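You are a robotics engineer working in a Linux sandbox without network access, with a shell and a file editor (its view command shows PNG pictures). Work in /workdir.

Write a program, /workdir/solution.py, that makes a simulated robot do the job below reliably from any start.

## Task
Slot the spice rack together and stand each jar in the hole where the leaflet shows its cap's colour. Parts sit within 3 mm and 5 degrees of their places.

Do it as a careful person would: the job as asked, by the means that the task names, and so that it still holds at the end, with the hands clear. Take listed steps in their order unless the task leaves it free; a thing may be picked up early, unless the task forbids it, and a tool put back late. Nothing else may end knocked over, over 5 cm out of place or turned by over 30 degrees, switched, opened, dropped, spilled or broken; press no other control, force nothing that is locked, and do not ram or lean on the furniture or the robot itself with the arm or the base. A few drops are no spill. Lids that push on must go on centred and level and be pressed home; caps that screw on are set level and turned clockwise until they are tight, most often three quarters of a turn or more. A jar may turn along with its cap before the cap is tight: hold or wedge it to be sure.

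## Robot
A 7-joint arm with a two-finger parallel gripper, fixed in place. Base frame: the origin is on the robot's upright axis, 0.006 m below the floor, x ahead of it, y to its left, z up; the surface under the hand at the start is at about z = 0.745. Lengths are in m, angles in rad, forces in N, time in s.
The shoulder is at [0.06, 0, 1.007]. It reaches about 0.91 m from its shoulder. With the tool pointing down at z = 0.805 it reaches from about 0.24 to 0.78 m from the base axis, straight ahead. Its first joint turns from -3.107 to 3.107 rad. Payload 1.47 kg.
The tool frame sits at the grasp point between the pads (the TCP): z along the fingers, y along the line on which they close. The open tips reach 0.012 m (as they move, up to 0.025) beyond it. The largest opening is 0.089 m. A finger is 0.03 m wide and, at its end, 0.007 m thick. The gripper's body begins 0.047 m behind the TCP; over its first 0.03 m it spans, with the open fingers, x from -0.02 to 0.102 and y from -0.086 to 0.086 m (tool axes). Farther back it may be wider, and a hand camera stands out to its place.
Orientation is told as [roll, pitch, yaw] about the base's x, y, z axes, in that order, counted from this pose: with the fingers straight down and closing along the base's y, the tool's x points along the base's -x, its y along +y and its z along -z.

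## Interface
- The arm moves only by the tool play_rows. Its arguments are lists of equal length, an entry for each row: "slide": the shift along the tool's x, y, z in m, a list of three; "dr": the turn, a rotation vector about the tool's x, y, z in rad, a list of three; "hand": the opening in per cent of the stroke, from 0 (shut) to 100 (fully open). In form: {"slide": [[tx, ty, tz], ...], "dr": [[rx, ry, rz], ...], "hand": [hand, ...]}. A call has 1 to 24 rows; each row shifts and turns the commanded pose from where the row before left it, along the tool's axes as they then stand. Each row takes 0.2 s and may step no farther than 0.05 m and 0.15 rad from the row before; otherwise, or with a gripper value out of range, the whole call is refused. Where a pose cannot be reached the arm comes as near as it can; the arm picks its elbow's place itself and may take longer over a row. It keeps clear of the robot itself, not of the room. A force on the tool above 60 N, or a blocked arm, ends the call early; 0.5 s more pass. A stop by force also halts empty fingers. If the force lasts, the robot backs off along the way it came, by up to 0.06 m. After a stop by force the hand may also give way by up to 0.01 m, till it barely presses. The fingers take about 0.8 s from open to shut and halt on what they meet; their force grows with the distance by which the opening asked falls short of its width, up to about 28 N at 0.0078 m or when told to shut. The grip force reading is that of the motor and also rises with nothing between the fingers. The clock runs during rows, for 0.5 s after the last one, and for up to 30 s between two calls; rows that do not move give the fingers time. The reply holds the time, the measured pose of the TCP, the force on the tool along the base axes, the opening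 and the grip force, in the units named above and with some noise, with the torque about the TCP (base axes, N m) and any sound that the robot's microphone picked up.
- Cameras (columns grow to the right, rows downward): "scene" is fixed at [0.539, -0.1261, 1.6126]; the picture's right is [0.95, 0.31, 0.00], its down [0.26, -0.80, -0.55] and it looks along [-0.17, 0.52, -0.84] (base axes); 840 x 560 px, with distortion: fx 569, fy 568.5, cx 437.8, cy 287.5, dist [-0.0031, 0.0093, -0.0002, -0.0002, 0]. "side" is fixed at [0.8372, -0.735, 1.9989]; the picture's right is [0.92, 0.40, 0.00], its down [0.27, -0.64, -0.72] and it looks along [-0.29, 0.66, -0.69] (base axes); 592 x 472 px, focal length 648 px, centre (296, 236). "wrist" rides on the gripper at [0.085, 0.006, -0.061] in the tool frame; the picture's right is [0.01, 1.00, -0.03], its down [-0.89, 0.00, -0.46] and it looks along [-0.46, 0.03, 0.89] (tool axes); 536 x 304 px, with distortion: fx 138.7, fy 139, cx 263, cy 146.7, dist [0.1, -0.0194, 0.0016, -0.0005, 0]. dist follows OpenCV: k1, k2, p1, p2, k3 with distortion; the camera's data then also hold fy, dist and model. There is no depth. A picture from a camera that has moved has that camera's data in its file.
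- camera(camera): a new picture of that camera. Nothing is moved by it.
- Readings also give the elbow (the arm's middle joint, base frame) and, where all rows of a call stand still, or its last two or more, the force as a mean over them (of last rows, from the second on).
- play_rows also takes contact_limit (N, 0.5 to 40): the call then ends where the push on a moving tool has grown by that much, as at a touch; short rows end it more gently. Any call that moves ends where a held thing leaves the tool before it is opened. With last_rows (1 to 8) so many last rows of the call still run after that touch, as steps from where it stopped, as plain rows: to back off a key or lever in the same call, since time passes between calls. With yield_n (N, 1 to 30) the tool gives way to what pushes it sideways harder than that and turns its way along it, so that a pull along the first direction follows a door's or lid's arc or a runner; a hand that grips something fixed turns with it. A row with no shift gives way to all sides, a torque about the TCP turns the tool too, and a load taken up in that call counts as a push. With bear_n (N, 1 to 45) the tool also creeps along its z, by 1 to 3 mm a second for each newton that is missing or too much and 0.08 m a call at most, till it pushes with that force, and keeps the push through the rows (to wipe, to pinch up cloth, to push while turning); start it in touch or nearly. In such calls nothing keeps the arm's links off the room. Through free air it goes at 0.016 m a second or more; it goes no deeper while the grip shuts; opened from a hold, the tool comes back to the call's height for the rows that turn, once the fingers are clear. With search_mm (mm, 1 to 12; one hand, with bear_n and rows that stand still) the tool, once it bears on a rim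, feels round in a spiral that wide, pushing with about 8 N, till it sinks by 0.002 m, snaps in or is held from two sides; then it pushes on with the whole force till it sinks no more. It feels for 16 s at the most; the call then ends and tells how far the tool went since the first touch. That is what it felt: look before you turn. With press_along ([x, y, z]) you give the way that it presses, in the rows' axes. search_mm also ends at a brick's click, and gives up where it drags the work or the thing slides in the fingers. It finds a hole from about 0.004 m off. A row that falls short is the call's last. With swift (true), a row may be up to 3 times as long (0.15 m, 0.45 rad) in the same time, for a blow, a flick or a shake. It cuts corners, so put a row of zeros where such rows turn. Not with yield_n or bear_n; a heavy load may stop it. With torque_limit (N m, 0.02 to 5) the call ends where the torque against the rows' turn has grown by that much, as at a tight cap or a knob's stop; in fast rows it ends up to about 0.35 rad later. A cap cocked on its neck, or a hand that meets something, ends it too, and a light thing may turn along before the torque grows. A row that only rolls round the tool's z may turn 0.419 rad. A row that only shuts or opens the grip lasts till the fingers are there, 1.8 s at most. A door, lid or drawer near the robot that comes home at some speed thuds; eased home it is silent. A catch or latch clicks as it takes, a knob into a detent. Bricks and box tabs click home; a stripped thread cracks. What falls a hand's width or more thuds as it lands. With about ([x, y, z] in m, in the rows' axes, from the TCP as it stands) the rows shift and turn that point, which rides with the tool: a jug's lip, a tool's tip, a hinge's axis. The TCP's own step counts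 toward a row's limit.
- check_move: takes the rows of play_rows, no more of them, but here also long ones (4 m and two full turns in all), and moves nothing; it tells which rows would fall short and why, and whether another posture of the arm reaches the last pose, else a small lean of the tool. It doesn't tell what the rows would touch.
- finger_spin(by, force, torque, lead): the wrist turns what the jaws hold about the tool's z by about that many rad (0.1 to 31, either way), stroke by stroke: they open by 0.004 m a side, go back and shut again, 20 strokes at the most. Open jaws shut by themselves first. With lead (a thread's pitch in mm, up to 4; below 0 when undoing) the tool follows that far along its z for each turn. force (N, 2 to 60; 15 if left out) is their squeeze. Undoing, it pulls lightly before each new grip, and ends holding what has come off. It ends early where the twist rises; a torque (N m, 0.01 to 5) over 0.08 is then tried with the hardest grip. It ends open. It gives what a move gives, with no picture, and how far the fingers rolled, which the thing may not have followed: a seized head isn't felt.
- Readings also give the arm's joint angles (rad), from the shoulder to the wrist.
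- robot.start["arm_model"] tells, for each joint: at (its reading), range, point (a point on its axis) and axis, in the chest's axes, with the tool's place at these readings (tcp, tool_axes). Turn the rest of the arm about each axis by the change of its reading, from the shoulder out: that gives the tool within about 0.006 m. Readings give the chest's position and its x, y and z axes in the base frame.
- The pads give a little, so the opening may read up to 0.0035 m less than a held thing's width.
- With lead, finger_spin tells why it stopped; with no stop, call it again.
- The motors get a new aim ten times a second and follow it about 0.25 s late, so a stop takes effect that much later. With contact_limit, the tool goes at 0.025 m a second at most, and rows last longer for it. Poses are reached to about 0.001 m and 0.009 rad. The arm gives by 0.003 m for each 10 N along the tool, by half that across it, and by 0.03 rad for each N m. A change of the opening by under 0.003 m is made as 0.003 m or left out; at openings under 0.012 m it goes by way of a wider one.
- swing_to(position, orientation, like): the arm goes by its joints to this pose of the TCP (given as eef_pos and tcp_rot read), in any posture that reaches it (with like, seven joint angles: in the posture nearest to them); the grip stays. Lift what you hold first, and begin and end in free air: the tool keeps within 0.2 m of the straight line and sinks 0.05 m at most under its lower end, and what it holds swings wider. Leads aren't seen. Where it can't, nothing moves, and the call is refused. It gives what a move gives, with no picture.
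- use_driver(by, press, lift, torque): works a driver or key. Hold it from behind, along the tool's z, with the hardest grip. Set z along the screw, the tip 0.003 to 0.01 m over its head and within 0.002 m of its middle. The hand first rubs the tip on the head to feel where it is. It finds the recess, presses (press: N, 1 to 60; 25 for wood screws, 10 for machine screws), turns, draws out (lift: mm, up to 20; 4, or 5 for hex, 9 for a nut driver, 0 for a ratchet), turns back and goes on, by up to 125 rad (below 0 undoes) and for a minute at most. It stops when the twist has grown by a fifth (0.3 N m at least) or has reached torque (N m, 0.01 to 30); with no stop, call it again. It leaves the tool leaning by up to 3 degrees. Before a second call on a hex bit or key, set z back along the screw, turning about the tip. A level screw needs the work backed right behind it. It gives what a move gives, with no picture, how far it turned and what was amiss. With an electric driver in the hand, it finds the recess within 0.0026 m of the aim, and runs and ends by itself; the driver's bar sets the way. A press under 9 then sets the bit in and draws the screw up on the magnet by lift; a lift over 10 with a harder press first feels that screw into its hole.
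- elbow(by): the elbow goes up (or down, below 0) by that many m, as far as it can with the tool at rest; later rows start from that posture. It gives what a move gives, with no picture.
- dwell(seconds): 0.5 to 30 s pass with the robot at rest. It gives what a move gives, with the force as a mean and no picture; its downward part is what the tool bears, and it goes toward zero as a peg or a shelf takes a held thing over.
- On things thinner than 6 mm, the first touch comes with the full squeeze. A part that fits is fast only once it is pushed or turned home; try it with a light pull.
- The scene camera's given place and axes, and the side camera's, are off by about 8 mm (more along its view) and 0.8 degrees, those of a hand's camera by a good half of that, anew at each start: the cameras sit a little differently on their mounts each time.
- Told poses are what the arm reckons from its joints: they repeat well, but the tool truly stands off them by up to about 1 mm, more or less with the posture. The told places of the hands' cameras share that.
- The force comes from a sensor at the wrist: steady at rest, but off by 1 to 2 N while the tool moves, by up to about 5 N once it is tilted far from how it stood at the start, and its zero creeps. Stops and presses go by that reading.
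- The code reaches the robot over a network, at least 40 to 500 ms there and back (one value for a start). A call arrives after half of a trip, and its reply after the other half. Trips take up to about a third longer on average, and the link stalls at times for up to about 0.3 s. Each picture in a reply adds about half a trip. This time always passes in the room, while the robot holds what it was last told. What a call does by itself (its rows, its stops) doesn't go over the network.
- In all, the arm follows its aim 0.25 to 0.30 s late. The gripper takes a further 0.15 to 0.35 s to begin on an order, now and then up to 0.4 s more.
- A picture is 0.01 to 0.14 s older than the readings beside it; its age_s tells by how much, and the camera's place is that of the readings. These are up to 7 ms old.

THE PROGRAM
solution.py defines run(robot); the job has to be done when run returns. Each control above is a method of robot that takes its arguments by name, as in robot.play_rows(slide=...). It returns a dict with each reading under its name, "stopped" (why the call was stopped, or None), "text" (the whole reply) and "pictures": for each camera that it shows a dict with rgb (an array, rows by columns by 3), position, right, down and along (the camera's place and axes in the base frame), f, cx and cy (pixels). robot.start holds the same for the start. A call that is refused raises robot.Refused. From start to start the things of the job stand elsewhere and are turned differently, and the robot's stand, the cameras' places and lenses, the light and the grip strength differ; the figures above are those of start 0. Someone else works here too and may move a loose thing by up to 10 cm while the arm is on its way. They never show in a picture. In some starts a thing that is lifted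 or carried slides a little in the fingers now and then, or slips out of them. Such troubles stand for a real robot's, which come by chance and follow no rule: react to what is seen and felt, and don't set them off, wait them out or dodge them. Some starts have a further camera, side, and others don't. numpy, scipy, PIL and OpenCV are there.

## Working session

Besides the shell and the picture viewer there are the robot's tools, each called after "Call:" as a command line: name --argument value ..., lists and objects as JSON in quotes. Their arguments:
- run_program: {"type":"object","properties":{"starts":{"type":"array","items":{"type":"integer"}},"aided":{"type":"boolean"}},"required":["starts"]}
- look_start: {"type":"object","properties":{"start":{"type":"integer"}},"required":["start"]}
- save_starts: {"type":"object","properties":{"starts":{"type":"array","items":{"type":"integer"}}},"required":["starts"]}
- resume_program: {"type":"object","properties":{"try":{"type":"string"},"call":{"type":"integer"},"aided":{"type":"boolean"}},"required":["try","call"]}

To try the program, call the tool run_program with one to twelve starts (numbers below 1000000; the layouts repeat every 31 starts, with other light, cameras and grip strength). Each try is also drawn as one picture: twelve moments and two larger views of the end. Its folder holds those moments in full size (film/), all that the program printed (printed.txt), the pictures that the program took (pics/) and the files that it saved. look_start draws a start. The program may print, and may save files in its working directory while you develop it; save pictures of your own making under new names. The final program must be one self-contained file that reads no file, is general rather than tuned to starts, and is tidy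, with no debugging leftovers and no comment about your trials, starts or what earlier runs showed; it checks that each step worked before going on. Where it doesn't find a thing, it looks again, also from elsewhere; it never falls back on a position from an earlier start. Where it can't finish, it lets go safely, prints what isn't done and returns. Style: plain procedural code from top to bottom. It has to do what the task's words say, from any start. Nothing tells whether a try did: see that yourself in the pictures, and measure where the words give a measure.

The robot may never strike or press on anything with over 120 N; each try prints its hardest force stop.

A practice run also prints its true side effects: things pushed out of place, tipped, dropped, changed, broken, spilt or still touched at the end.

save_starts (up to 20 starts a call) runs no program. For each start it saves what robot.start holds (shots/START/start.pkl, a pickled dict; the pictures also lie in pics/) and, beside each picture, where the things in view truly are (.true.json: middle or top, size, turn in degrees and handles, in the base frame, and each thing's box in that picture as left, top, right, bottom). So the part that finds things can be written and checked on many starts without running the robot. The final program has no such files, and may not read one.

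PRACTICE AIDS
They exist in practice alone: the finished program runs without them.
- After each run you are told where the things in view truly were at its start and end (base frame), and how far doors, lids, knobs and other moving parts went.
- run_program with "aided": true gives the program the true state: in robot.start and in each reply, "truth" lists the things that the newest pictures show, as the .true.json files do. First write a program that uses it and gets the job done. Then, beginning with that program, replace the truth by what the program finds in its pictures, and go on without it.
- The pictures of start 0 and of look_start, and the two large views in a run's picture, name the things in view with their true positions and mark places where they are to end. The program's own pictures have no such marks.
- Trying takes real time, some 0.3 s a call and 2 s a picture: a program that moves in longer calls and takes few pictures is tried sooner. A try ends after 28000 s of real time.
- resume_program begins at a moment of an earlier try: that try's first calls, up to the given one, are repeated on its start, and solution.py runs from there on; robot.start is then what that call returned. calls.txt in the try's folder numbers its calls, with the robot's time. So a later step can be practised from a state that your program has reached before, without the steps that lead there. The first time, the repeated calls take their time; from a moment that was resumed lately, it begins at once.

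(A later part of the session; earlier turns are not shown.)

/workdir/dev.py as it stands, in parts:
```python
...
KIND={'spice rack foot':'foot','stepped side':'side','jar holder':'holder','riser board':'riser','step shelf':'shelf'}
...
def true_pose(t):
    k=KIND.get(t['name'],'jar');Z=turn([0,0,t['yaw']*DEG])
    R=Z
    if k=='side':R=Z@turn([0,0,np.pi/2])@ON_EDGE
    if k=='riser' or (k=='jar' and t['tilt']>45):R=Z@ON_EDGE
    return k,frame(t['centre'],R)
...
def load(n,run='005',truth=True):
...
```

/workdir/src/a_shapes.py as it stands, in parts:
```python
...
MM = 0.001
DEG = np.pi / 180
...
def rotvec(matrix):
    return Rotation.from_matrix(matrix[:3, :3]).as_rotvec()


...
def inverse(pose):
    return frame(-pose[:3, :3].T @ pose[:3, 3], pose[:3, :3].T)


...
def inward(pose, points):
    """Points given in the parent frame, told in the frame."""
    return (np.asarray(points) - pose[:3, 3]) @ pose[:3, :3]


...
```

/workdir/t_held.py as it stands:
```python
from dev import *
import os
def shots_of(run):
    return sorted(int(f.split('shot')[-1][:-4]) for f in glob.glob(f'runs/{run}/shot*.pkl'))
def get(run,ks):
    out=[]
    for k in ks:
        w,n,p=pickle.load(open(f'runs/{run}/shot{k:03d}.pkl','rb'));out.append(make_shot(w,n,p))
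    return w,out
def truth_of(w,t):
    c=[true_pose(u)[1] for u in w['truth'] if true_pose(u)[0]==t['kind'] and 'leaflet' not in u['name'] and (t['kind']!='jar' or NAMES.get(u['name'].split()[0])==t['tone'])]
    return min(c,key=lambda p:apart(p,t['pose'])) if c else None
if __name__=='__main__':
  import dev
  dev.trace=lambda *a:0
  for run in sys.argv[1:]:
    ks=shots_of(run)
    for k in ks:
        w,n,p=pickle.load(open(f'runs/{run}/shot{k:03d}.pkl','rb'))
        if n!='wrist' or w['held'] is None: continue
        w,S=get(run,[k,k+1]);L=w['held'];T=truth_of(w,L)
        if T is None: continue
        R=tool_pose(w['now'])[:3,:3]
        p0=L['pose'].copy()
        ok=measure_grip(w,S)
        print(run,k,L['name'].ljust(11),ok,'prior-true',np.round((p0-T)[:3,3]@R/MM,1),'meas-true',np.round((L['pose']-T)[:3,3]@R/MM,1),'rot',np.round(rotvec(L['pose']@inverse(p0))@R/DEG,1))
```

```bash
cd /workdir && (timeout 560 python3 t_sim.py 023 2>&1 | cut -c1-200 | tail -14)
```

```text
023_start19 0 0 1 0 3 0 0 0 0 0 0 0 3 3 3 3 head 0 bend 0.20 26s []
023_start20 0 0 1 0 0(10/2) 0 0 0 0 3 0 5 6 6 6 3 head 0 bend 0.12 27s []
023_start21 0 0 0 0 0(4/0) 0 0 6 0 0 0 3 6 6 6 3 head 1 bend 0.12 30s []
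023_start31 0 0 0 0 0(7/0) 0 0 0 0 0 0 0 2 2 2 1 head 0 bend 0.48 32s []
023_start42 0 0 1 0 0(9/1) 0 0 0 0 0 0 0 6 6 6 3 head 0 bend 0.12 31s []
023_start44 0 0 1 0 0(9/2) 0 5 0 0 0 0 0 6 6 3 3 head 0 bend 0.12 30s []
023_start45 0 0 0 0 0(6/1) 0 0 0 0 0 0 0 2 2 2 2 head 1 bend 0.45 30s []
023_start46 0 0 1 0 0 0 0 0 0 0 0 0 3 3 3 0 head 0 bend 0.22 28s []
023_start64 0 0 1 0 0(10/2) 1 0 0 3 0 0 0 3 3 3 3 head 0 bend 0.22 28s []
023_start65 2 0 1 0 0 0 3 3 0 0 0 3 3 3 3 3 head 0 bend 0.21 25s []
023_start68 0 0 0 0 0(7/0) 3 11S 7 0 3 0 0 3 2 2 6 1 head 20 bend 0.12 87s []
023_start69 0 0 0 0 0(5/1) 0 0 1 0 0 0 3 2 2 2 2 head 2 bend 0.29 30s []
```

Call:
run_program --starts '[99,100,102,103,94,97]' --aided true

```text
start 99: the program ran to its end; ended at 1011 s after 419 calls; force stops 0; side effects: none; picture: runs/036_start99/film.png
truly, at the start (base frame, m): spice rack foot middle [0.371, 0.527, 0.752], turned -49.0 degrees; stepped side middle [0.138, 0.53, 0.801], turned 134.0 degrees; jar holder middle [0.513, 0.301, 0.761], turned -133.0 degrees; stepped side middle [0.238, 0.628, 0.801], turned 134.0 degrees; jar holder middle [0.15, 0.62, 0.761], turned 44.0 degrees; riser board middle [0.463, 0.347, 0.779], turned -132.0 degrees; step shelf middle [0.095, 0.678, 0.761], turned 43.0 degrees; basil jar middle [0.327, 0.225, 0.761], turned -44.0 degrees; chilli jar middle [0.407, 0.159, 0.783], turned -98.0 degrees; cumin jar middle [0.579, 0.499, 0.783], turned 90.0 degrees; sumac jar middle [0.223, 0.388, 0.79], turned 71.0 degrees; ginger jar middle [0.282, 0.428, 0.79], turned -17.0 degrees; paprika jar middle [0.689, 0.41, 0.783], turned -88.0 degrees; garlic jar middle [0.173, 0.436, 0.79], turned -149.0 degrees; salt jar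 middle [0.246, 0.474, 0.79], turned -19.0 degrees; turmeric jar middle [0.362, 0.318, 0.79], turned -13.0 degrees
truly, at the end (base frame, m): spice rack foot middle [0.373, 0.528, 0.752], turned -49.0 degrees; stepped side middle [0.448, 0.443, 0.799], turned -49.0 degrees; jar holder middle [0.398, 0.55, 0.837], turned -49.0 degrees; stepped side middle [0.297, 0.614, 0.799], turned -48.0 degrees; jar holder middle [0.348, 0.506, 0.789], turned 131.0 degrees; riser board middle [0.384, 0.538, 0.777], turned -49.0 degrees; step shelf middle [0.398, 0.551, 0.809], turned 131.0 degrees; basil jar middle [0.342, 0.614, 0.852], turned 60.0 degrees; chilli jar middle [0.371, 0.582, 0.852], turned 15.0 degrees; cumin jar middle [0.399, 0.55, 0.852], turned 179.0 degrees; sumac jar middle [0.427, 0.519, 0.852], turned 138.0 degrees; ginger jar middle [0.455, 0.488, 0.852], turned 18.0 degrees; paprika jar middle [0.293, 0.569, 0.8], turned -57.0 degrees; garlic jar middle [0.321, 0.538, 0.8], turned -112.0 degrees; salt jar middle [0.349, 0.507, 0.8], turned 15.0 degrees; turmeric jar middle [0.376, 0.475, 0.8], turned 44.0 degrees
The rack is built and each jar stands in its hole.

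start 100: the program ran to its end; ended at 828 s after 421 calls; force stops 0; side effects: none; picture: runs/036_start100/film.png
truly, at the start (base frame, m): spice rack foot middle [0.262, 0.476, 0.752], turned -33.0 degrees; stepped side middle [-0.011, 0.481, 0.802], turned 138.0 degrees; jar holder middle [-0.055, 0.623, 0.761], turned -131.0 degrees; stepped side middle [0.101, 0.591, 0.802], turned 141.0 degrees; jar holder middle [0.005, 0.572, 0.761], turned -134.0 degrees; riser board middle [0.203, 0.365, 0.78], turned 137.0 degrees; step shelf middle [0.16, 0.32, 0.761], turned -45.0 degrees; sumac jar middle [0.482, 0.401, 0.792], turned -114.0 degrees; chilli jar middle [0.274, 0.139, 0.784], turned -169.0 degrees; cumin jar middle [0.369, 0.576, 0.784], turned -162.0 degrees; garlic jar middle [0.345, 0.244, 0.792], turned -147.0 degrees; ginger jar middle [0.371, 0.3, 0.792], turned 155.0 degrees; paprika jar middle [0.593, 0.496, 0.784], turned -31.0 degrees; salt jar middle [0.422, 0.362, 0.792], turned 113.0 degrees; pepper jar middle [0.439, 0.256, 0.792], turned -71.0 degrees; basil jar middle [0.333, 0.113, 0.784], turned -50.0 degrees
truly, at the end (base frame, m): spice rack foot middle [0.264, 0.478, 0.752], turned -34.0 degrees; stepped side middle [0.362, 0.413, 0.8], turned -34.0 degrees; jar holder middle [0.246, 0.45, 0.79], turned -34.0 degrees; stepped side middle [0.167, 0.544, 0.8], turned -34.0 degrees; jar holder middle [0.284, 0.507, 0.84], turned -34.0 degrees; riser board middle [0.273, 0.491, 0.779], turned -34.0 degrees; step shelf middle [0.284, 0.508, 0.811], turned -34.0 degrees; sumac jar middle [0.213, 0.556, 0.855], turned -78.0 degrees; chilli jar middle [0.249, 0.531, 0.855], turned -45.0 degrees; cumin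 jar middle [0.285, 0.507, 0.855], turned -70.0 degrees; garlic jar middle [0.321, 0.483, 0.855], turned -35.0 degrees; ginger jar middle [0.357, 0.459, 0.855], turned 82.0 degrees; paprika jar middle [0.174, 0.499, 0.801], turned -9.0 degrees; salt jar middle [0.211, 0.475, 0.801], turned -169.0 degrees; pepper jar middle [0.247, 0.451, 0.801], turned 19.0 degrees; basil jar middle [0.282, 0.426, 0.801], turned 51.0 degrees
Setback: the purple jar has slipped out of the fingers.
The rack is built and each jar stands in its hole.

start 102: the program ran to its end; ended at 807 s after 399 calls; force stops 0; side effects: none; picture: runs/036_start102/film.png
truly, at the start (base frame, m): spice rack foot middle [0.28, 0.551, 0.752], turned -46.0 degrees; stepped side middle [-0.004, 0.564, 0.804], turned 135.0 degrees; jar holder middle [-0.051, 0.717, 0.762], turned 55.0 degrees; stepped side middle [0.084, 0.671, 0.804], turned 136.0 degrees; jar holder middle [0.006, 0.66, 0.762], turned 53.0 degrees; riser board middle [0.17, 0.436, 0.782], turned 140.0 degrees; step shelf middle [0.124, 0.382, 0.762], turned -35.0 degrees; salt jar middle [0.41, 0.296, 0.793], turned 60.0 degrees; chilli jar middle [0.377, 0.356, 0.793], turned 121.0 degrees; cumin jar middle [0.367, 0.684, 0.785], turned 12.0 degrees; pepper jar middle [0.445, 0.538, 0.785], turned -159.0 degrees; ginger jar middle [0.362, 0.269, 0.793], turned 113.0 degrees; paprika jar middle [0.62, 0.498, 0.785], turned -169.0 degrees; sumac jar middle [0.232, 0.23, 0.785], turned -16.0 degrees; basil jar middle [0.523, 0.311, 0.785], turned 92.0 degrees; garlic jar middle [0.324, 0.199, 0.793], turned 3.0 degrees
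truly, at the end (base frame, m): spice rack foot middle [0.28, 0.554, 0.752], turned -46.0 degrees; stepped side middle [0.363, 0.468, 0.802], turned -46.0 degrees; jar holder middle [0.255, 0.53, 0.792], turned -46.0 degrees; stepped side middle [0.197, 0.64, 0.802], turned -46.0 degrees; jar holder middle [0.305, 0.578, 0.842], turned 134.0 degrees; riser board middle [0.291, 0.564, 0.78], turned 134.0 degrees; step shelf middle [0.305, 0.578, 0.813], turned -46.0 degrees; salt jar middle [0.244, 0.641, 0.857], turned 118.0 degrees; chilli jar middle [0.275, 0.609, 0.857], turned -148.0 degrees; cumin jar middle [0.306, 0.577, 0.857], turned 82.0 degrees; pepper jar middle [0.336, 0.548, 0.857], turned -77.0 degrees; ginger jar middle [0.366, 0.515, 0.857], turned -149.0 degrees; paprika jar middle [0.194, 0.593, 0.803], turned -141.0 degrees; sumac jar middle [0.225, 0.561, 0.803], turned 47.0 degrees; basil jar middle [0.255, 0.531, 0.803], turned 166.0 degrees; garlic jar middle [0.286, 0.498, 0.803], turned 78.0 degrees
The rack is built and each jar stands in its hole.

start 103: the program ran to its end; ended at 951 s after 422 calls; force stops 0; side effects: none; picture: runs/036_start103/film.png
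truly, at the start (base frame, m): spice rack foot middle [0.414, 0.425, 0.758], turned -50.0 degrees; stepped side middle [0.163, 0.45, 0.811], turned 133.0 degrees; jar holder middle [0.262, 0.281, 0.768], turned 132.0 degrees; stepped side middle [0.273, 0.553, 0.811], turned 133.0 degrees; jar holder middle [0.175, 0.544, 0.768], turned -139.0 degrees; riser board middle [0.324, 0.331, 0.788], turned 128.0 degrees; step shelf middle [0.115, 0.611, 0.768], turned -138.0 degrees; sumac jar middle [0.71, 0.292, 0.768], turned -57.0 degrees; chilli jar middle [0.512, 0.053, 0.792], turned 82.0 degrees; cumin jar middle [0.492, 0.541, 0.792], turned 96.0 degrees; garlic jar middle [0.476, 0.136, 0.799], turned 35.0 degrees; ginger jar middle [0.496, 0.245, 0.799], turned 162.0 degrees; paprika jar middle [0.754, 0.416, 0.792], turned -144.0 degrees; salt jar middle [0.515, 0.173, 0.799], turned 12.0 degrees; pepper jar middle [0.558, 0.48, 0.792], turned 96.0 degrees; basil jar middle [0.603, 0.143, 0.792], turned -113.0 degrees
truly, at the end (base frame, m): spice rack foot middle [0.414, 0.425, 0.758], turned -50.0 degrees; stepped side middle [0.492, 0.33, 0.809], turned -51.0 degrees; jar holder middle [0.442, 0.448, 0.851], turned 129.0 degrees; stepped side middle [0.336, 0.52, 0.809], turned -50.0 degrees; jar holder middle [0.386, 0.402, 0.799], turned -50.0 degrees; riser board middle [0.427, 0.435, 0.786], turned 129.0 degrees; step shelf middle [0.442, 0.448, 0.821], turned -51.0 degrees; sumac jar middle [0.386, 0.518, 0.867], turned -11.0 degrees; chilli jar middle [0.413, 0.483, 0.867], turned -169.0 degrees; cumin jar middle [0.443, 0.447, 0.867], turned 173.0 degrees; garlic jar middle [0.472, 0.413, 0.867], turned 144.0 degrees; ginger jar middle [0.499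, 0.377, 0.867], turned 84.0 degrees; paprika jar middle [0.328, 0.472, 0.81], turned -149.0 degrees; salt jar middle [0.358, 0.436, 0.81], turned 153.0 degrees; pepper jar middle [0.386, 0.401, 0.81], turned 152.0 degrees; basil jar middle [0.414, 0.367, 0.81], turned -71.0 degrees
The rack is built and each jar stands in its hole.

start 94: the program ran to its end; ended at 1050 s after 433 calls; force stops 0; side effects: none; picture: runs/036_start94/film.png
truly, at the start (base frame, m): spice rack foot middle [0.333, 0.508, 0.744], turned -48.0 degrees; stepped side middle [0.092, 0.535, 0.794], turned 133.0 degrees; jar holder middle [0.053, 0.687, 0.754], turned -134.0 degrees; stepped side middle [0.196, 0.633, 0.794], turned 133.0 degrees; jar holder middle [0.178, 0.37, 0.754], turned -48.0 degrees; riser board middle [0.22, 0.405, 0.773], turned 129.0 degrees; step shelf middle [0.108, 0.627, 0.754], turned 50.0 degrees; basil jar middle [0.295, 0.237, 0.784], turned -124.0 degrees; chilli jar middle [0.394, 0.118, 0.776], turned -115.0 degrees; cumin jar middle [0.539, 0.486, 0.776], turned 68.0 degrees; garlic jar middle [0.482, 0.422, 0.784], turned 78.0 degrees; ginger jar middle [0.432, 0.301, 0.784], turned -36.0 degrees; paprika jar middle [0.607, 0.393, 0.776], turned 26.0 degrees; turmeric jar middle [0.385, 0.333, 0.784], turned 66.0 degrees; salt jar middle [0.403, 0.224, 0.784], turned -38.0 degrees; sumac jar middle [0.357, 0.268, 0.784], turned 174.0 degrees
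truly, at the end (base frame, m): spice rack foot middle [0.333, 0.508, 0.744], turned -48.0 degrees; stepped side middle [0.411, 0.422, 0.792], turned -48.0 degrees; jar holder middle [0.308, 0.486, 0.782], turned -48.0 degrees; stepped side middle [0.255, 0.595, 0.792], turned -48.0 degrees; jar holder middle [0.359, 0.532, 0.832], turned -48.0 degrees; riser board middle [0.344, 0.519, 0.771], turned 132.0 degrees; step shelf middle [0.359, 0.532, 0.803], turned -48.0 degrees; basil jar middle [0.301, 0.596, 0.847], turned -49.0 degrees; chilli jar middle [0.329, 0.565, 0.847], turned -4.0 degrees; cumin jar middle [0.359, 0.533, 0.847], turned 160.0 degrees; garlic jar middle [0.388, 0.5, 0.847], turned -124.0 degrees; ginger jar middle [0.415, 0.468, 0.847], turned 102.0 degrees; paprika jar middle [0.25, 0.551, 0.794], turned 67.0 degrees; turmeric jar middle [0.28, 0.519, 0.794], turned 124.0 degrees; salt jar middle [0.308, 0.486, 0.794], turned 67.0 degrees; sumac jar middle [0.336, 0.454, 0.794], turned 122.0 degrees
The rack is built and each jar stands in its hole.

start 97: the program ran to its end; ended at 2009 s after 1199 calls; force stops 0; side effects: none; picture: runs/036_start97/film.png
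truly, at the start (base frame, m): spice rack foot middle [0.51, 0.034, 0.742], turned -81.0 degrees; stepped side middle [0.359, 0.236, 0.793], turned 94.0 degrees; jar holder middle [0.423, 0.377, 0.752], turned -175.0 degrees; stepped side middle [0.504, 0.245, 0.793], turned 94.0 degrees; jar holder middle [0.428, 0.299, 0.752], turned -169.0 degrees; riser board middle [0.414, 0.049, 0.771], turned 98.0 degrees; step shelf middle [0.334, 0.044, 0.752], turned -88.0 degrees; garlic jar middle [0.344, -0.167, 0.782], turned -74.0 degrees; chilli jar middle [0.323, -0.278, 0.774], turned -141.0 degrees; cumin jar middle [0.447, -0.291, 0.774], turned 6.0 degrees; pepper jar middle [0.624, -0.29, 0.774], turned 119.0 degrees; ginger jar middle [0.444, -0.154, 0.782], turned -85.0 degrees; paprika jar middle [0.678, -0.03, 0.774], turned 144.0 degrees; basil jar middle [0.569, -0.171, 0.782], turned -45.0 degrees; turmeric jar middle [0.589, -0.216, 0.782], turned -108.0 degrees; sumac jar middle [0.481, -0.225, 0.782], turned -21.0 degrees
truly, at the end (base frame, m): spice rack foot middle [0.512, 0.037, 0.742], turned -81.0 degrees; stepped side middle [0.493, 0.152, 0.791], turned -81.0 degrees; jar holder middle [0.423, 0.377, 0.752], turned -175.0 degrees; stepped side middle [0.535, -0.117, 0.782], turned -83.0 degrees; jar holder middle [0.428, 0.299, 0.752], turned -169.0 degrees; riser board middle [0.527, 0.04, 0.769], turned -81.0 degrees; step shelf middle [0.547, 0.041, 0.802], turned 99.0 degrees; garlic jar middle [0.344, -0.167, 0.782], turned -74.0 degrees; chilli jar middle [0.323, -0.278, 0.774], turned -141.0 degrees; cumin jar middle [0.447, -0.291, 0.774], turned 6.0 degrees; pepper jar middle [0.624, -0.29, 0.774], turned 119.0 degrees; ginger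 jar middle [0.444, -0.154, 0.782], turned -85.0 degrees; paprika jar middle [0.678, -0.03, 0.774], turned 144.0 degrees; basil jar middle [0.57, -0.173, 0.782], turned -45.0 degrees; turmeric jar middle [0.589, -0.216, 0.782], turned -108.0 degrees; sumac jar middle [0.481, -0.225, 0.782], turned -21.0 degrees
Setback: the shelf does not go in.
Setback: the shelf does not go in.
Setback: the shelf does not go in.
Setback: the shelf does not go in.
Setback: the shelf does not go in.
Setback: the shelf does not go in.
Setback: the shelf does not sit well.
Setback: the shelf does not sit well.
Setback: the shelf does not sit well.
Setback: the shelf does not sit well.
Not done: shelf, holder, holder, pink jar, orange jar, brown jar, black jar, teal jar, red jar, green jar, yellow jar, purple jar, blue jar.
```

```bash
cd /workdir && python3 summ.py 036 4 | cut -c1-220; grep -n "STEP" runs/036_start97/trace.txt | head; awk '/STEP/{n++} n>=1 && n<=3' runs/036_start97/trace.txt | sed 's/  */ /g' | cut -c1-170 | head -90
```

```text
036_start94 scale 0.95 worst 2.6 orange jar of 15 tilt 0 pecks [0, 0, 9, 0, 4, 1, 0, 0, 0, 0, 0, 2, 0, 0, 0, 0] ['[433] END real 1232 cpu 113']
036_start97 scale 0.97 worst 428.9 orange jar of 15 tilt 53 pecks [0, 0, 0, 140, 82] ['[1199] END real 2483 cpu 148']
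   s4 [265] SETBACK the shelf does not go in
   s4 [407] SETBACK the shelf does not go in
   s5 [1053] SETBACK the shelf does not sit well
   s5 [1097] SETBACK the shelf does not sit well
036_start99 scale 0.93 worst 2.3 teal jar of 15 tilt 0 pecks [1, 3, 0, 6, 2, 0, 0, 0, 0, 0, 0, 0, 0, 0, 0, 0] ['[419] END real 1269 cpu 183']
036_start100 scale 0.96 worst 2.6 black jar of 15 tilt 0 pecks [0, 0, 0, 3, 2, 0, 0, 0, 0, 0, 0, 1, 0, 2, 2, 0] ['[421] END real 1056 cpu 133']
   s7 [201] STOPPED stopped in row 5: the held thing left the tool; the commanded pose is now the measured one
   s7 [201] SETBACK the purple jar has slipped out of the fingers
036_start102 scale 0.98 worst 1.5 brown jar of 15 tilt 0 pecks [0, 0, 0, 0, 9, 0, 0, 0, 0, 0, 0, 0, 0, 0, 0, 0] ['[399] END real 1028 cpu 140']
036_start103 scale 1.01 worst 2.9 purple jar of 15 tilt 0 pecks [0, 0, 0, 1, 1, 2, 0, 0, 0, 0, 0, 0, 0, 0, 0, 0] ['[422] END real 1322 cpu 320']
   s0 [30] survey ['purple', 'orange', 'brown', 'pink', 'teal', 'red', 'blue', 'black', 'green', 'yellow'] ['purple jar'] 0.001006604948
33:[32] STEP 1 side real 181 cpu 54 sim 80 [0.864, -0.127, -0.164, 2.231, -0.017, 0.784, -0.003]
47:[59] STEP 2 side real 255 cpu 56 sim 157 [0.279, 0.054, -0.44, 2.155, 0.037, 0.841, -0.04]
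62:[86] STEP 3 riser real 312 cpu 57 sim 204 [0.147, 0.054, -0.304, 2.154, 0.017, 0.841, -0.019]
77:[112] STEP 4 shelf real 363 cpu 59 sim 249 [0.185, 0.051, -0.342, 2.161, 0.028, 0.833, -0.033]
405:[690] STEP 5 shelf real 1500 cpu 105 sim 1154 [0.138, 0.021, 0.054, 2.047, 0.0, 1.075, -1.281]
[32] STEP 1 side real 181 cpu 54 sim 80 [0.864, -0.127, -0.164, 2.231, -0.017, 0.784, -0.003]
[32] plan side direct rank 0 gap 10.5 there 12.0 slack 0.02 take [ 0.53 0.48 0.83 2.69 -0. -0. ] leave [-0.16 0.5 0.82 0.31 -0. 0. ]
[36] refit side 2.32 [204] [ 1. -0. -0.7] [ 0. -1. 0.]
[40] gripped 0.0055 0.0058 [-0.1, 0.2, 0.2] [-0.04, -0.02, -0.01]
[44] refit side 2.65 [110] [-1.7 -4.1 -0. ] [0. 0. 0.2]
[47] refit side 1.91 [122] [0. 0.2 0. ] [ 0. -0. -0.]
[47] refit foot 1.58 [795] [ 0.4 -0.2 0. ] [-0. 0. 0.]
[49] peck True [[-0.1, -2.8, 5.9], [-0.0, -2.4, 14.8]] [-0.2, 0.3, -0.1] [-0.04, -0.04, 0.0]
[51] peck True [[0.4, 0.8, 4.4], [0.6, 0.9, 5.5]] [0.1, 0.3, -0.2] [-0.04, 0.02, -0.01]
[52] down [-0.2 0.1 -0.1] [-0.3, -0.3, 0.9] [-0.06, -0.01, 0.02]
[59] refit foot 1.45 [1149] [0. 1.1 0. ] [-0. 0. 0.1]
[59] refit side 2.0 [305] [0.7 0.3 0.4] [ 0.2 -0.1 -0.1]
[59] sits side [0.3 0. 0.3] [-0.2 0.1 -0. ]
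[59] refit side 1.98 [307] [0. 0. 0.3] [ 0.2 -0. -0. ]
[59] STEP 2 side real 255 cpu 56 sim 157 [0.279, 0.054, -0.44, 2.155, 0.037, 0.841, -0.04]
[59] plan side direct rank 0 gap 10.7 there 12.0 slack 0.02 take [ 0.71 0.36 0.82 2.5 -0. -0. ] leave [ 0.32 0.48 0.82 -0.17 -0. 0. ]
[63] refit side 2.26 [191] [ 1.1 0. -0.1] [ 0. -0.1 0. ]
[67] gripped 0.0055 0.0058 [0.1, 0.2, 0.4] [-0.05, 0.0, -0.01]
[71] refit side 2.36 [110] [-1.6 0.2 0. ] [0. 0. 0.1]
[74] refit side 2.58 [120] [-0. -0.1 -0. ] [ 0. -0. 0.]
[74] refit foot 1.6 [675, 174] [-0. -0.4 -0. ] [-0. 0. 0.]
[76] peck True [[-0.3, -3.7, 6.1], [-0.9, -3.3, 15.4]] [0.1, -0.1, -0.1] [0.0, 0.01, 0.0]
[78] peck True [[-0.5, 0.3, 5.3], [-0.8, 0.4, 6.9]] [0.1, 0.0, -0.2] [-0.01, 0.02, 0.01]
[79] down [-0.2 0.7 -0. ] [-0.1, -0.1, 0.7] [-0.03, 0.01, 0.01]
[86] refit foot 1.53 [897, 307] [-0.3 0.9 0. ] [-0. -0. -0.1]
[86] refit side 2.13 [307] [ 0.5 -0.6 -0.2] [ 1. -0. 0.2]
[86] sits side [-0.6 0. -0.7] [-0.1 0.9 -0.1]
[86] refit side 2.08 [309] [ 0. -0. -0.5] [1.1 0. 0. ]
[86] refit side 1.87 [307] [0. 0. 0.2] [ 0.3 0. -0. ]
[86] STEP 3 riser real 312 cpu 57 sim 204 [0.147, 0.054, -0.304, 2.154, 0.017, 0.841, -0.019]
[86] plan riser direct rank 0 gap 11.6 there 6.9 slack 0.02 take [ 0.06 0.36 0.79 -1.5 -0. -0. ] leave [0.13 0.46 0.79 1.59 0. 0. ]
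[89] refit riser 2.06 [233] [-0.1 0. 0.2] [-0. 0. 0.]
[93] gripped 0.0055 0.0058 [-0.1, 0.2, 0.5] [0.07, 0.06, 0.03]
[96] refit riser 2.19 [175] [-0.6 0.9 -0. ] [0. 0. 0.]
[100] refit riser 2.34 [147] [ 0. -0.6 -0. ] [-0. -0. 0.1]
[100] refit foot 1.7 [480, 123, 125] [-0.5 -0.1 -0. ] [ 0. -0. 0.]
[102] peck True [[3.2, 0.8, 6.2], [3.0, -0.2, 15.7]] [0.1, 0.1, -0.3] [-0.01, 0.04, 0.01]
[104] peck True [[-0.9, 0.9, 5.1], [-0.9, 0.3, 6.5]] [0.3, 0.1, -0.2] [-0.03, 0.02, 0.01]
[105] down [0.5 0.4 0.5] [0.3, 0.0, 0.4] [0.02, 0.02, -0.01]
[112] refit foot 1.39 [638, 303, 300] [-1.6 0.2 -0. ] [ 0. -0. -0.2]
[112] refit riser 2.0 [387] [ 0.6 -1. -0.2] [-0.1 -0.1 0.2]
[112] sits riser [-0.1 0.2 -0.5] [ 0.1 -0.1 -0.2]
[112] refit side 1.56 [291] [ 0. -0. 1.] [-2.3 0.1 -0. ]
[112] refit side 1.99 [301] [0.1 0. 0.4] [ 0.3 -0. -0. ]
```

View /workdir/runs/036_start97/film.png

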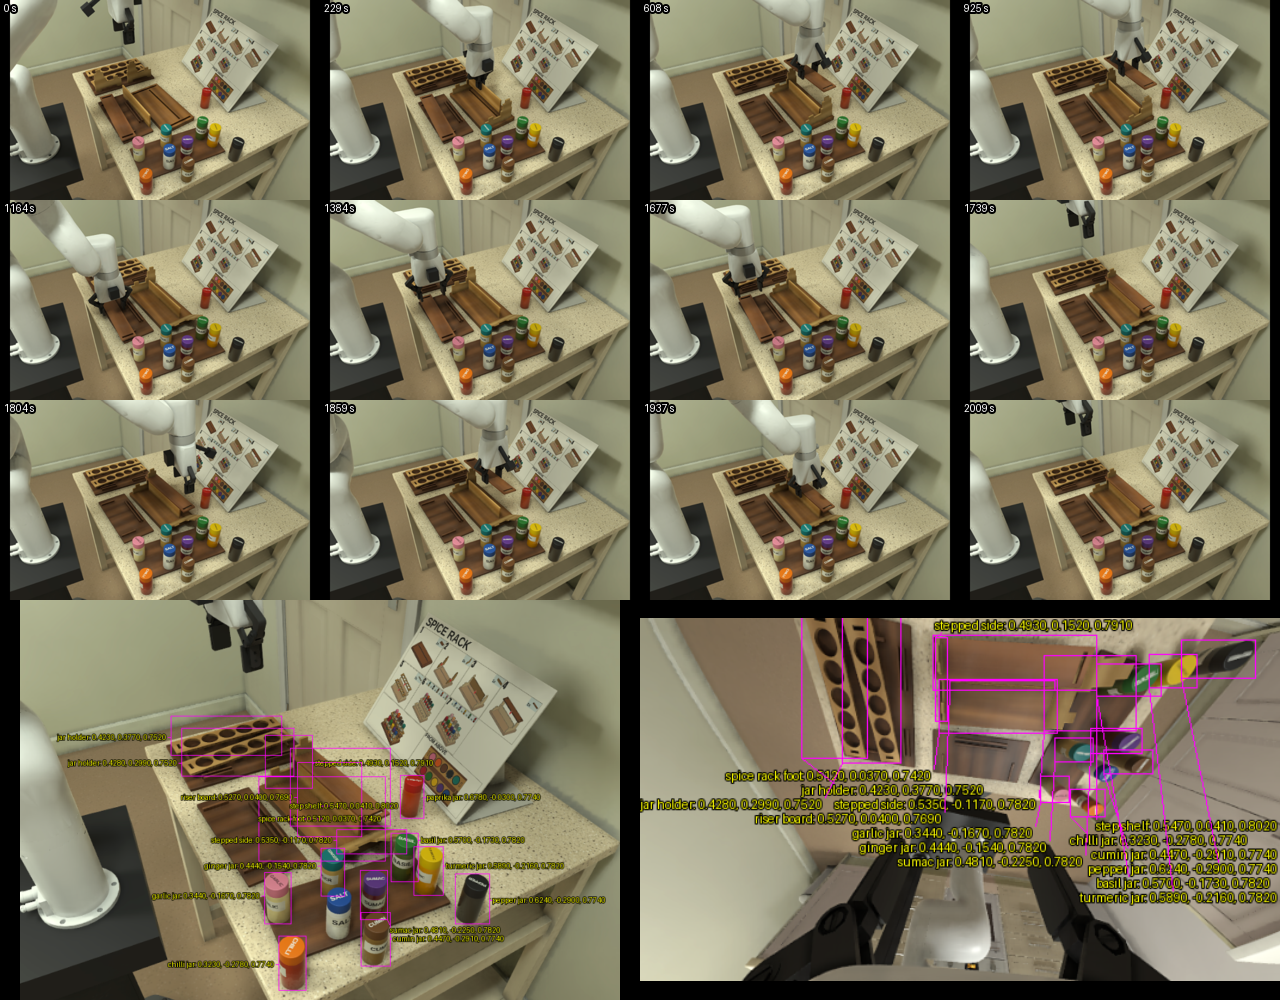

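```bash
cd /workdir && sed -n 77,140p runs/036_start97/trace.txt | sed 's/  */ /g' | cut -c1-150
```

```text
[112] STEP 4 shelf real 363 cpu 59 sim 249 [0.185, 0.051, -0.342, 2.161, 0.028, 0.833, -0.033]
[112] plan shelf direct rank 0 gap 8.1 there 3.6 slack 0.02 take [ 0.25 0.28 0.76 1.35 -0. 0. ] leave [ 0.03 0.49 0.81 -1.45 -0. -0. ]
[115] refit shelf 2.2 [442] [-0.1 -0.5 0. ] [-0. 0. 0.]
[119] gripped 0.0524 0.0521 [0.1, -0.2, 1.1] [-0.19, -0.01, -0.01]
[124] refit shelf 1.85 [425] [-0.1 -0.5 0.7] [-0. 0.1 -0.2]
[124] refit foot 1.83 [294, 109, 158, 131] [-0.7 0.1 -0. ] [ 0. -0. -0.1]
[126] peck True [[-0.2, 0.0, 39.0], [-0.0, 0.5, 47.7]] [0.3, 0.2, -0.1] [-0.06, 0.04, 0.01]
[128] peck False [[-2.0, 0.5, 38.4], [-2.0, 0.9, 42.1]] [0.2, 0.1, -0.2] [-0.04, 0.03, 0.0]
[130] peck True [[-1.5, -0.1, 38.0], [-1.5, 0.8, 41.0]] [0.4, 0.3, -0.2] [-0.06, 0.06, 0.01]
[132] peck False [[-0.6, 0.4, 30.8], [-0.4, 0.8, 40.4]] [0.1, 0.2, 0.3] [0.0, 0.05, 0.02]
[134] peck False [[-1.3, -0.4, 31.6], [-1.2, 0.0, 40.3]] [0.3, 0.3, -0.5] [-0.06, 0.04, 0.01]
[136] peck False [[0.0, 0.0, 29.4], [0.2, 0.4, 38.1]] [0.5, 0.0, -0.1] [-0.03, 0.06, 0.0]
[138] peck False [[-0.5, 0.8, 28.8], [-0.3, 1.2, 38.0]] [0.5, 0.0, -0.1] [-0.02, 0.08, 0.0]
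[140] peck False [[-0.1, -0.1, 31.3], [0.0, 0.3, 40.5]] [0.6, 0.3, -0.3] [-0.05, 0.06, 0.01]
[142] peck False [[0.0, 0.6, 28.7], [0.2, 1.0, 37.4]] [0.3, 0.2, -0.3] [-0.06, 0.05, 0.01]
[144] peck False [[-1.4, 0.5, 27.2], [-1.2, 0.9, 36.4]] [0.3, 0.1, -0.1] [0.0, 0.05, 0.01]
[146] peck False [[0.4, -0.2, 26.8], [0.5, 0.2, 36.0]] [0.2, 0.2, -0.2] [-0.04, 0.03, 0.02]
[148] peck False [[-1.0, 1.0, 26.6], [-0.8, 1.4, 35.8]] [0.3, 0.2, -0.1] [-0.03, 0.06, 0.03]
[150] peck False [[-1.2, -0.2, 26.2], [-1.0, -0.3, 35.4]] [0.3, -0.1, -0.2] [0.03, 0.05, 0.05]
[152] peck True [[0.4, 0.3, 24.9], [0.6, 1.2, 35.0]] [0.6, 0.1, 1.0] [0.09, 0.07, -0.03]
[154] peck False [[0.8, 0.5, 25.3], [0.8, 1.0, 30.9]] [0.4, 0.0, -0.1] [-0.06, 0.07, 0.0]
[156] peck False [[0.7, 0.1, 23.4], [0.7, 0.1, 27.6]] [0.3, 0.1, -0.1] [-0.05, 0.05, 0.0]
[158] peck False [[2.0, 0.6, 23.8], [2.0, 1.0, 27.3]] [0.5, 0.1, 0.4] [0.05, 0.06, -0.02]
[160] peck False [[0.2, 0.6, 23.5], [0.2, 1.1, 27.5]] [0.2, 0.0, 0.4] [0.04, 0.06, 0.03]
[162] peck False [[1.1, 1.2, 23.9], [1.1, 0.2, 26.9]] [0.4, 0.0, 0.4] [0.04, 0.08, 0.02]
[164] peck True [[1.3, 0.1, 23.1], [1.3, 1.0, 26.8]] [0.4, 0.1, 0.5] [0.04, 0.07, -0.02]
[165] down [ 0.4 -1.4 21.7] [0.1, 0.1, -0.2] [-0.06, 0.03, 0.0]
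[166] down [ 0. -0.7 17.1] [0.1, -0.1, -0.3] [-0.04, 0.01, -0.01]
[169] refit shelf 1.06 [407] [-2.2 -1.1 9.6] [-0.2 5.9 -1.2]
[169] refit shelf 2.1 [360] [ 0.8 -0.1 6.3] [-0.1 9.7 -0. ]
[169] refit foot 1.5 [314, 124, 142, 131] [-2.5 0.5 -0. ] [ 0. 0. -0.]
[171] peck False [[0.6, -0.3, 46.3], [0.8, 0.4, 56.2]] [0.0, 0.0, 1.1] [0.04, 0.03, -0.04]
[173] peck False [[0.6, 0.1, 46.4], [0.8, 0.3, 55.8]] [0.1, 0.2, 0.5] [0.04, 0.05, 0.02]
[175] peck False [[1.6, -0.3, 46.5], [1.8, -0.0, 55.9]] [0.1, 0.2, 0.6] [-0.07, 0.04, -0.02]
[177] peck False [[0.9, 0.7, 46.4], [1.1, 0.9, 55.8]] [0.1, 0.0, 0.3] [0.05, 0.04, 0.02]
[179] peck False [[0.9, -0.6, 46.2], [1.1, -0.3, 55.6]] [0.1, 0.0, 0.3] [0.09, 0.04, 0.02]
[181] peck False [[1.6, 0.6, 46.4], [1.8, 0.9, 55.8]] [0.2, 0.1, 0.5] [0.08, 0.06, 0.01]
[183] peck False [[-0.4, -0.2, 45.5], [-0.2, 0.1, 54.9]] [0.3, 0.1, -0.2] [-0.02, 0.05, -0.01]
[185] peck False [[1.3, -0.7, 45.6], [1.5, -0.5, 56.2]] [0.1, 0.0, 0.4] [0.07, 0.07, 0.01]
[187] peck False [[0.3, 1.2, 45.7], [0.5, 1.7, 55.9]] [0.2, 0.2, 0.1] [-0.07, 0.04, -0.02]
[189] peck False [[0.4, -1.1, 45.0], [0.7, -0.6, 55.6]] [0.2, 0.2, -0.3] [-0.02, 0.04, -0.01]
[191] peck False [[2.0, 0.2, 46.2], [2.2, 0.4, 55.2]] [0.2, 0.1, 0.7] [0.01, 0.05, 0.02]
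[193] peck False [[0.0, 0.9, 46.0], [0.2, 1.1, 55.0]] [0.1, 0.1, 0.2] [-0.06, 0.04, -0.02]
[195] peck False [[1.0, -0.8, 46.0], [1.2, -0.7, 55.4]] [0.0, 0.3, 0.4] [0.0, 0.03, -0.01]
[197] peck False [[1.4, 1.4, 45.8], [1.6, 1.6, 55.2]] [0.0, 0.1, 0.4] [-0.07, 0.01, -0.01]
[199] peck False [[-0.7, -0.5, 45.3], [-0.5, -0.3, 54.7]] [0.4, 0.2, -0.2] [-0.03, 0.07, -0.01]
[201] peck False [[1.4, -0.0, 45.6], [1.6, 0.2, 55.8]] [0.2, 0.1, 0.5] [0.1, 0.03, -0.02]
[203] peck False [[-0.3, 1.1, 44.8], [-0.1, 1.5, 54.2]] [0.3, 0.1, -0.2] [-0.02, 0.04, 0.0]
[205] peck False [[0.3, -0.8, 45.1], [0.6, -1.2, 55.7]] [0.2, 0.1, 0.3] [-0.09, 0.01, 0.01]
[208] refit shelf 1.53 [421] [ 0.5 0.1 -0.8] [-0.1 -4.5 0.2]
[208] refit shelf 1.87 [416] [-0.3 0.1 -1.1] [-0.2 -5.3 -0.2]
[208] refit foot 1.51 [284, 121, 139, 131] [-0. -0.1 -0. ] [ 0. 0. -0.]
[210] peck False [[0.7, 0.3, 47.1], [0.9, -0.1, 55.6]] [-0.3, 0.3, 1.4] [-0.19, 0.02, -0.05]
[212] peck False [[0.8, 0.6, 47.3], [0.9, 0.2, 55.3]] [0.0, 0.0, 0.3] [0.05, 0.05, 0.03]
[214] peck False [[1.0, 0.7, 47.4], [1.2, 0.3, 55.4]] [0.2, 0.2, 0.4] [0.04, 0.04, 0.01]
[216] peck False [[0.3, 1.2, 47.2], [0.4, 0.8, 55.2]] [-0.2, 0.2, 0.5] [-0.11, 0.0, -0.02]
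[218] peck False [[0.6, -0.3, 47.2], [0.7, -0.7, 55.2]] [-0.2, 0.0, 0.4] [0.03, 0.02, 0.02]
[220] peck False [[1.3, 0.7, 47.2], [1.5, 0.3, 55.2]] [-0.2, 0.2, 0.6] [-0.06, 0.01, -0.01]
[222] peck False [[0.1, 0.4, 46.7], [0.2, 0.0, 54.7]] [0.0, 0.2, -0.2] [-0.03, 0.01, -0.01]
[224] peck False [[2.0, -0.5, 46.0], [2.1, -0.4, 54.0]] [0.1, -0.1, -0.2] [0.0, 0.03, 0.0]
[226] peck False [[0.6, 1.3, 44.2], [0.7, 1.5, 53.7]] [0.0, 0.2, -0.1] [-0.05, 0.0, 0.0]
[228] peck False [[0.3, -1.3, 43.6], [0.5, -1.1, 52.6]] [0.1, -0.1, 0.0] [-0.02, 0.02, 0.0]
[230] peck False [[1.6, 0.5, 43.4], [1.8, 0.5, 52.9]] [0.3, 0.2, 0.1] [-0.07, 0.02, 0.01]
[232] peck False [[-0.5, 1.3, 43.0], [-0.3, 1.3, 52.7]] [0.0, 0.2, -0.4] [-0.04, 0.01, 0.01]
```

```bash
cd /workdir && cat t_held.py | head -60; cat show.py; cat harness.py | head -80
```

```text
from dev import *
import os
def shots_of(run):
    return sorted(int(f.split('shot')[-1][:-4]) for f in glob.glob(f'runs/{run}/shot*.pkl'))
def get(run,ks):
    out=[]
    for k in ks:
        w,n,p=pickle.load(open(f'runs/{run}/shot{k:03d}.pkl','rb'));out.append(make_shot(w,n,p))
    return w,out
def truth_of(w,t):
    c=[true_pose(u)[1] for u in w['truth'] if true_pose(u)[0]==t['kind'] and 'leaflet' not in u['name'] and (t['kind']!='jar' or NAMES.get(u['name'].split()[0])==t['tone'])]
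    return min(c,key=lambda p:apart(p,t['pose'])) if c else None
if __name__=='__main__':
  import dev
  dev.trace=lambda *a:0
  for run in sys.argv[1:]:
    ks=shots_of(run)
    for k in ks:
        w,n,p=pickle.load(open(f'runs/{run}/shot{k:03d}.pkl','rb'))
        if n!='wrist' or w['held'] is None: continue
        w,S=get(run,[k,k+1]);L=w['held'];T=truth_of(w,L)
        if T is None: continue
        R=tool_pose(w['now'])[:3,:3]
        p0=L['pose'].copy()
        ok=measure_grip(w,S)
        print(run,k,L['name'].ljust(11),ok,'prior-true',np.round((p0-T)[:3,3]@R/MM,1),'meas-true',np.round((L['pose']-T)[:3,3]@R/MM,1),'rot',np.round(rotvec(L['pose']@inverse(p0))@R/DEG,1))
"""show.py RUN:K[:name] ... : crops round a thing, with its believed outline"""
from t_held import *
ims=[];L=[]
for a in sys.argv[1:]:
    run,k,*nm=a.split(':');k=int(k)
    w,n,p=pickle.load(open(f'runs/{run}/shot{k:03d}.pkl','rb'));s=make_shot(w,n,p)
    im=np.ascontiguousarray(p['rgb']).astype(np.uint8)
    ts=[t for t in w['things'] if t['name']==(nm or ['riser'])[0] and t['pose'] is not None]
    c=project(w,s,(ts[0]['pose'][:3,3] if ts else w['spot'])[None])[0]
    R=130 if n=='wrist' else 110
    x=int(np.clip(c[0],R,im.shape[1]-R));y=int(np.clip(c[1],R*0.75,im.shape[0]-R*0.75))
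    x0,y0=x-R,y-int(R*0.75);f=520/(2*R)
    im=cv2.resize(im[y0:y0+int(1.5*R),x0:x0+2*R],None,fx=f,fy=f,interpolation=cv2.INTER_CUBIC)
    for t in ts:
        sh=SHAPES[t['kind']];P=outward(t['pose'],np.c_[sh['rim'],np.full(len(sh['rim']),sh['half'][2]*np.sign(t['pose'][2,2]+1e-9))][::2]*w['mm'])
        for q in project(w,s,P): cv2.circle(im,(int((q[0]-x0+.5)*f),int((q[1]-y0+.5)*f)),1,(255,0,255),-1)
        T=[u for u in w['truth'] or [] if KIND.get(u['name'])==t['kind']]
        print(a,n,np.round(t['pose'][:3,3],4),'normal',np.round(t['pose'][:3,2],2),'table',round(w['table'],4),[(u['centre'],u['tilt']) for u in T])
    ims.append(im);L.append(a[4:])
mont(ims,3,'v/a.png',labels=L)


# ---- development harness
import pickle as _pk, os as _os, time as _tm
np.set_printoptions(suppress=True, linewidth=200, precision=3)
_D = dict(calls=0, shots=0, step=0, t0=_tm.time(), log=None, last=[], w=None)
def trace(*a, **k):
    if a[0] == 'note': a[1].update(k); return
    if a[0] == 'match' and a[1] == 'foot': return
    if a[0] == 'plan' and a[2]:
        p = a[2]; a = a[:2] + ('%s rank %d gap %.1f there %.1f slack %s take %s leave %s' % ('direct' if p['direct'] else 'STOP', p['rank'], p['gap'] / MM, p['there'] / MM, p['slack'], np.round(to_polar(p['take'])[:6], 2), np.round(to_polar(p['leave'])[:6], 2)),)
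    if a[0] == 'sits':
        _, w, thing, home = a; goal = nearest_twin(thing["kind"], home_pose(w, home), thing["pose"])
        if apart(thing["pose"], goal) > 0.03: return
        a = ("sits", thing["name"], np.round((thing["pose"] - goal)[:3, 3] @ w["foot"]["pose"][:3, :3] / MM, 1), np.round(rotvec(thing["pose"] @ inverse(goal)) @ w["foot"]["pose"][:3, :3] / DEG, 1))
    if _D['log'] is None: _D['log'] = open('trace.txt', 'w')
    print('[%d]' % _D['calls'], *a, file=_D['log'], flush=True)
class _Rb:
    def __init__(s, r): s.r = r; s.start = r.start; s.Refused = r.Refused
    def __getattr__(s, n):
        def f(**k):
            try: r = getattr(s.r, n)(**k)
            except s.Refused as e: trace('REFUSED', n, e); raise
            _D['calls'] += 1
            if r.get('truth'): _D['truth'] = r['truth']
            for line in r['text'].split('\n'):
                if 'sound' in line or 'heard' in line or 'thud' in line: trace('SOUND', line[:150])
            if r.get('stopped') and 'as much as was asked' not in r['stopped']: trace('STOPPED', r['stopped'][:200])
            if np.linalg.norm(r.get('ft_force', 0)) > 8: trace('FORCE', r['ft_force'])
            return r
        return f
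def _slim(w):
    d = {k: v for k, v in w.items() if k != 'robot'}
    d['now'] = {k: v for k, v in w['now'].items() if k != 'pictures'}
    return d
_make_shot = make_shot
def make_shot(w, name, picture):
    _pk.dump((dict(_slim(w), truth=_D.get('truth')), name, picture), open('shot%03d.pkl' % _D['calls'], 'wb'))
    return _make_shot(w, name, picture)
_do_step = do_step
def do_step(w, *a):
    _D['step'] += 1
    _pk.dump((_slim(w), _D['calls']), open('step%02d.pkl' % _D['step'], 'wb'))
    if _D['step'] > LAST: raise SystemError('last step')
    trace('STEP', _D['step'], a[0], 'real %.0f cpu %.0f sim %.0f' % (_tm.time() - _D['t0'], _tm.process_time(), w['now']['time']), w['now']['joint angles'])
    return _do_step(w, *a)
_pick_up = pick_up
_rng = np.random.default_rng()
def pick_up(w, plan):
    _pick_up(w, plan)
    t = w['held']
    if 'dropped' not in t:
        t['dropped'] = _rng.random() < FAULTS.get(t['name'], FAULTS.get(t['kind'], 0))
        if t['dropped']:
            h, a = _rng.uniform(0.001, 0.05), _rng.normal(0, FAULTS.get('tilt', 4), 2)
            trace('INJECT drop', t['name'], round(h + 0.04, 3), a)
            rise(w, h)
            if FAULTS.get('carry'):
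                d = unit((w['middle'] - w['aim'][:3, 3]) * [1, 1, 0]) @ turn(_rng.normal(0, 0.6) * UP) * _rng.uniform(0.012, FAULTS['carry'])
                creep(w, shifted(w['aim'], d), 3)
            play(w, straight(w['aim'], turned(w['aim'], np.r_[a * DEG, 0], w['aim'][:3, 3])))
            w['held'] = t['pose'] = None
            set_jaws(w, t['opening'])
            raise RuntimeError('injected drop')
_attempt = attempt
def attempt(w, name, home, depths):
    for t in loose(w):
        if t['name'] == name and 'shoved' not in t and t['pose'] is not None:
            t['shoved'] = True
            for group, p in [([t], FAULTS.get('shove', 0)), (rack(w) + racked_jars(w), FAULTS.get('shove rack', 0))]:
                if _rng.random() < p:
                    for _ in range(50):
                        d = turn(_rng.uniform(0, 6.3) * UP)[0] * _rng.uniform(0.015, 0.1); a = _rng.normal(0, 8) * DEG
                        M = shifted(turned(np.eye(4), a * UP, group[0]['pose'][:3, 3]), d)
                        if room(w, [o for o in obstacles(w) if all(o is not g for g in group)], outward(M @ group[0]['pose'], surface_points(w, group[0]['kind']))) > 0.005:
                            trace('INJECT shove', group[0]['name'], d, round(a / DEG))
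                            for g in group: g['pose'] = M @ g['pose']
                            break
    for t in loose(w):
        if t['name'] == name and 'laid' not in t and t['pose'] is not None and name.split()[0] in FAULTS.get('lay', ''):
```

```bash
cd /workdir && cat > t_q11.py <<'E'
from t_held import *
run=sys.argv[1]
for k in map(int,sys.argv[2:]):
    w,n,p=pickle.load(open(f'runs/{run}/shot{k:03d}.pkl','rb'))
    T=w['truth'];F=true_pose(T[0])[1]
    print(k,n,'foot',T[0]['centre'],'believed',np.round(w['foot']['pose'][:3,3],4), 'yaw diff',np.round(rotvec(w['foot']['pose']@inverse(F))/DEG,1))
    for u in T[1:]:
        if KIND.get(u['name']) in ('side','riser','shelf'):
            print('   ',u['name'],np.round(inward(w['foot']['pose'],u['centre'])/MM,1),{a:b for a,b in u.items() if a not in('name','centre','box','size')})
E
python3 t_q11.py 036_start97 112 123 168 207; python3 show.py 036_start97:123:shelf 036_start97:124:shelf 036_start97:168:shelf 036_start97:169:shelf 036_start97:207:shelf 036_start97:208:shelf >/dev/null
```

```text
112 scene foot [0.511, 0.036, 0.742] believed [0.509 0.033 0.739] yaw diff [-0.   0.1 -0.3]
    stepped side [-117.     1.5   51.7] {'yaw': -81.0, 'tilt': 4, 'foot_top_z': [0.739, 0.843]}
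    stepped side [115.6   1.1  51.7] {'yaw': -81.0, 'tilt': 0, 'foot_top_z': [0.739, 0.843]}
    riser board [-2.3 17.3 29.7] {'yaw': -82.0, 'tilt': 0, 'foot_top_z': [0.739, 0.799]}
    step shelf [ -37.4 -171.6   12.5] {'yaw': -88.0, 'tilt': 0, 'foot_top_z': [0.749, 0.755]}
123 wrist foot [0.511, 0.036, 0.742] believed [0.509 0.035 0.739] yaw diff [-0.   0.1 -0.4]
    stepped side [-115.4    1.    51.7] {'yaw': -81.0, 'tilt': 4, 'foot_top_z': [0.739, 0.843]}
    stepped side [117.2   1.3  51.7] {'yaw': -81.0, 'tilt': 0, 'foot_top_z': [0.739, 0.843]}
    riser board [-0.7 17.1 29.7] {'yaw': -82.0, 'tilt': 0, 'foot_top_z': [0.739, 0.799]}
    step shelf [ -1.   35.2 136.7] {'yaw': 99.0, 'tilt': 0, 'foot_top_z': [0.872, 0.879]}
168 wrist foot [0.511, 0.039, 0.742] believed [0.509 0.035 0.739] yaw diff [-0.   0.1 -0.6]
    stepped side [-121.6    1.7   51.8] {'yaw': -81.0, 'tilt': 0, 'foot_top_z': [0.739, 0.843]}
    stepped side [111.8   7.5  63.7] {'yaw': -85.0, 'tilt': 0, 'foot_top_z': [0.751, 0.854]}
    riser board [-3.  17.5 29.7] {'yaw': -82.0, 'tilt': 0, 'foot_top_z': [0.739, 0.799]}
    step shelf [  1.8  35.8 164.8] {'yaw': 99.0, 'tilt': 10, 'foot_top_z': [0.878, 0.929]}
207 wrist foot [0.511, 0.039, 0.742] believed [0.509 0.038 0.739] yaw diff [-0.   0.1 -0.6]
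    stepped side [-119.     2.2   51.8] {'yaw': -82.0, 'tilt': 0, 'foot_top_z': [0.739, 0.843]}
    stepped side [114.4   8.1  63.7] {'yaw': -85.0, 'tilt': 0, 'foot_top_z': [0.751, 0.854]}
    riser board [-0.5 17.  29.7] {'yaw': -82.0, 'tilt': 0, 'foot_top_z': [0.739, 0.799]}
    step shelf [  0.3  36.  145.8] {'yaw': 98.0, 'tilt': 5, 'foot_top_z': [0.87, 0.901]}
```

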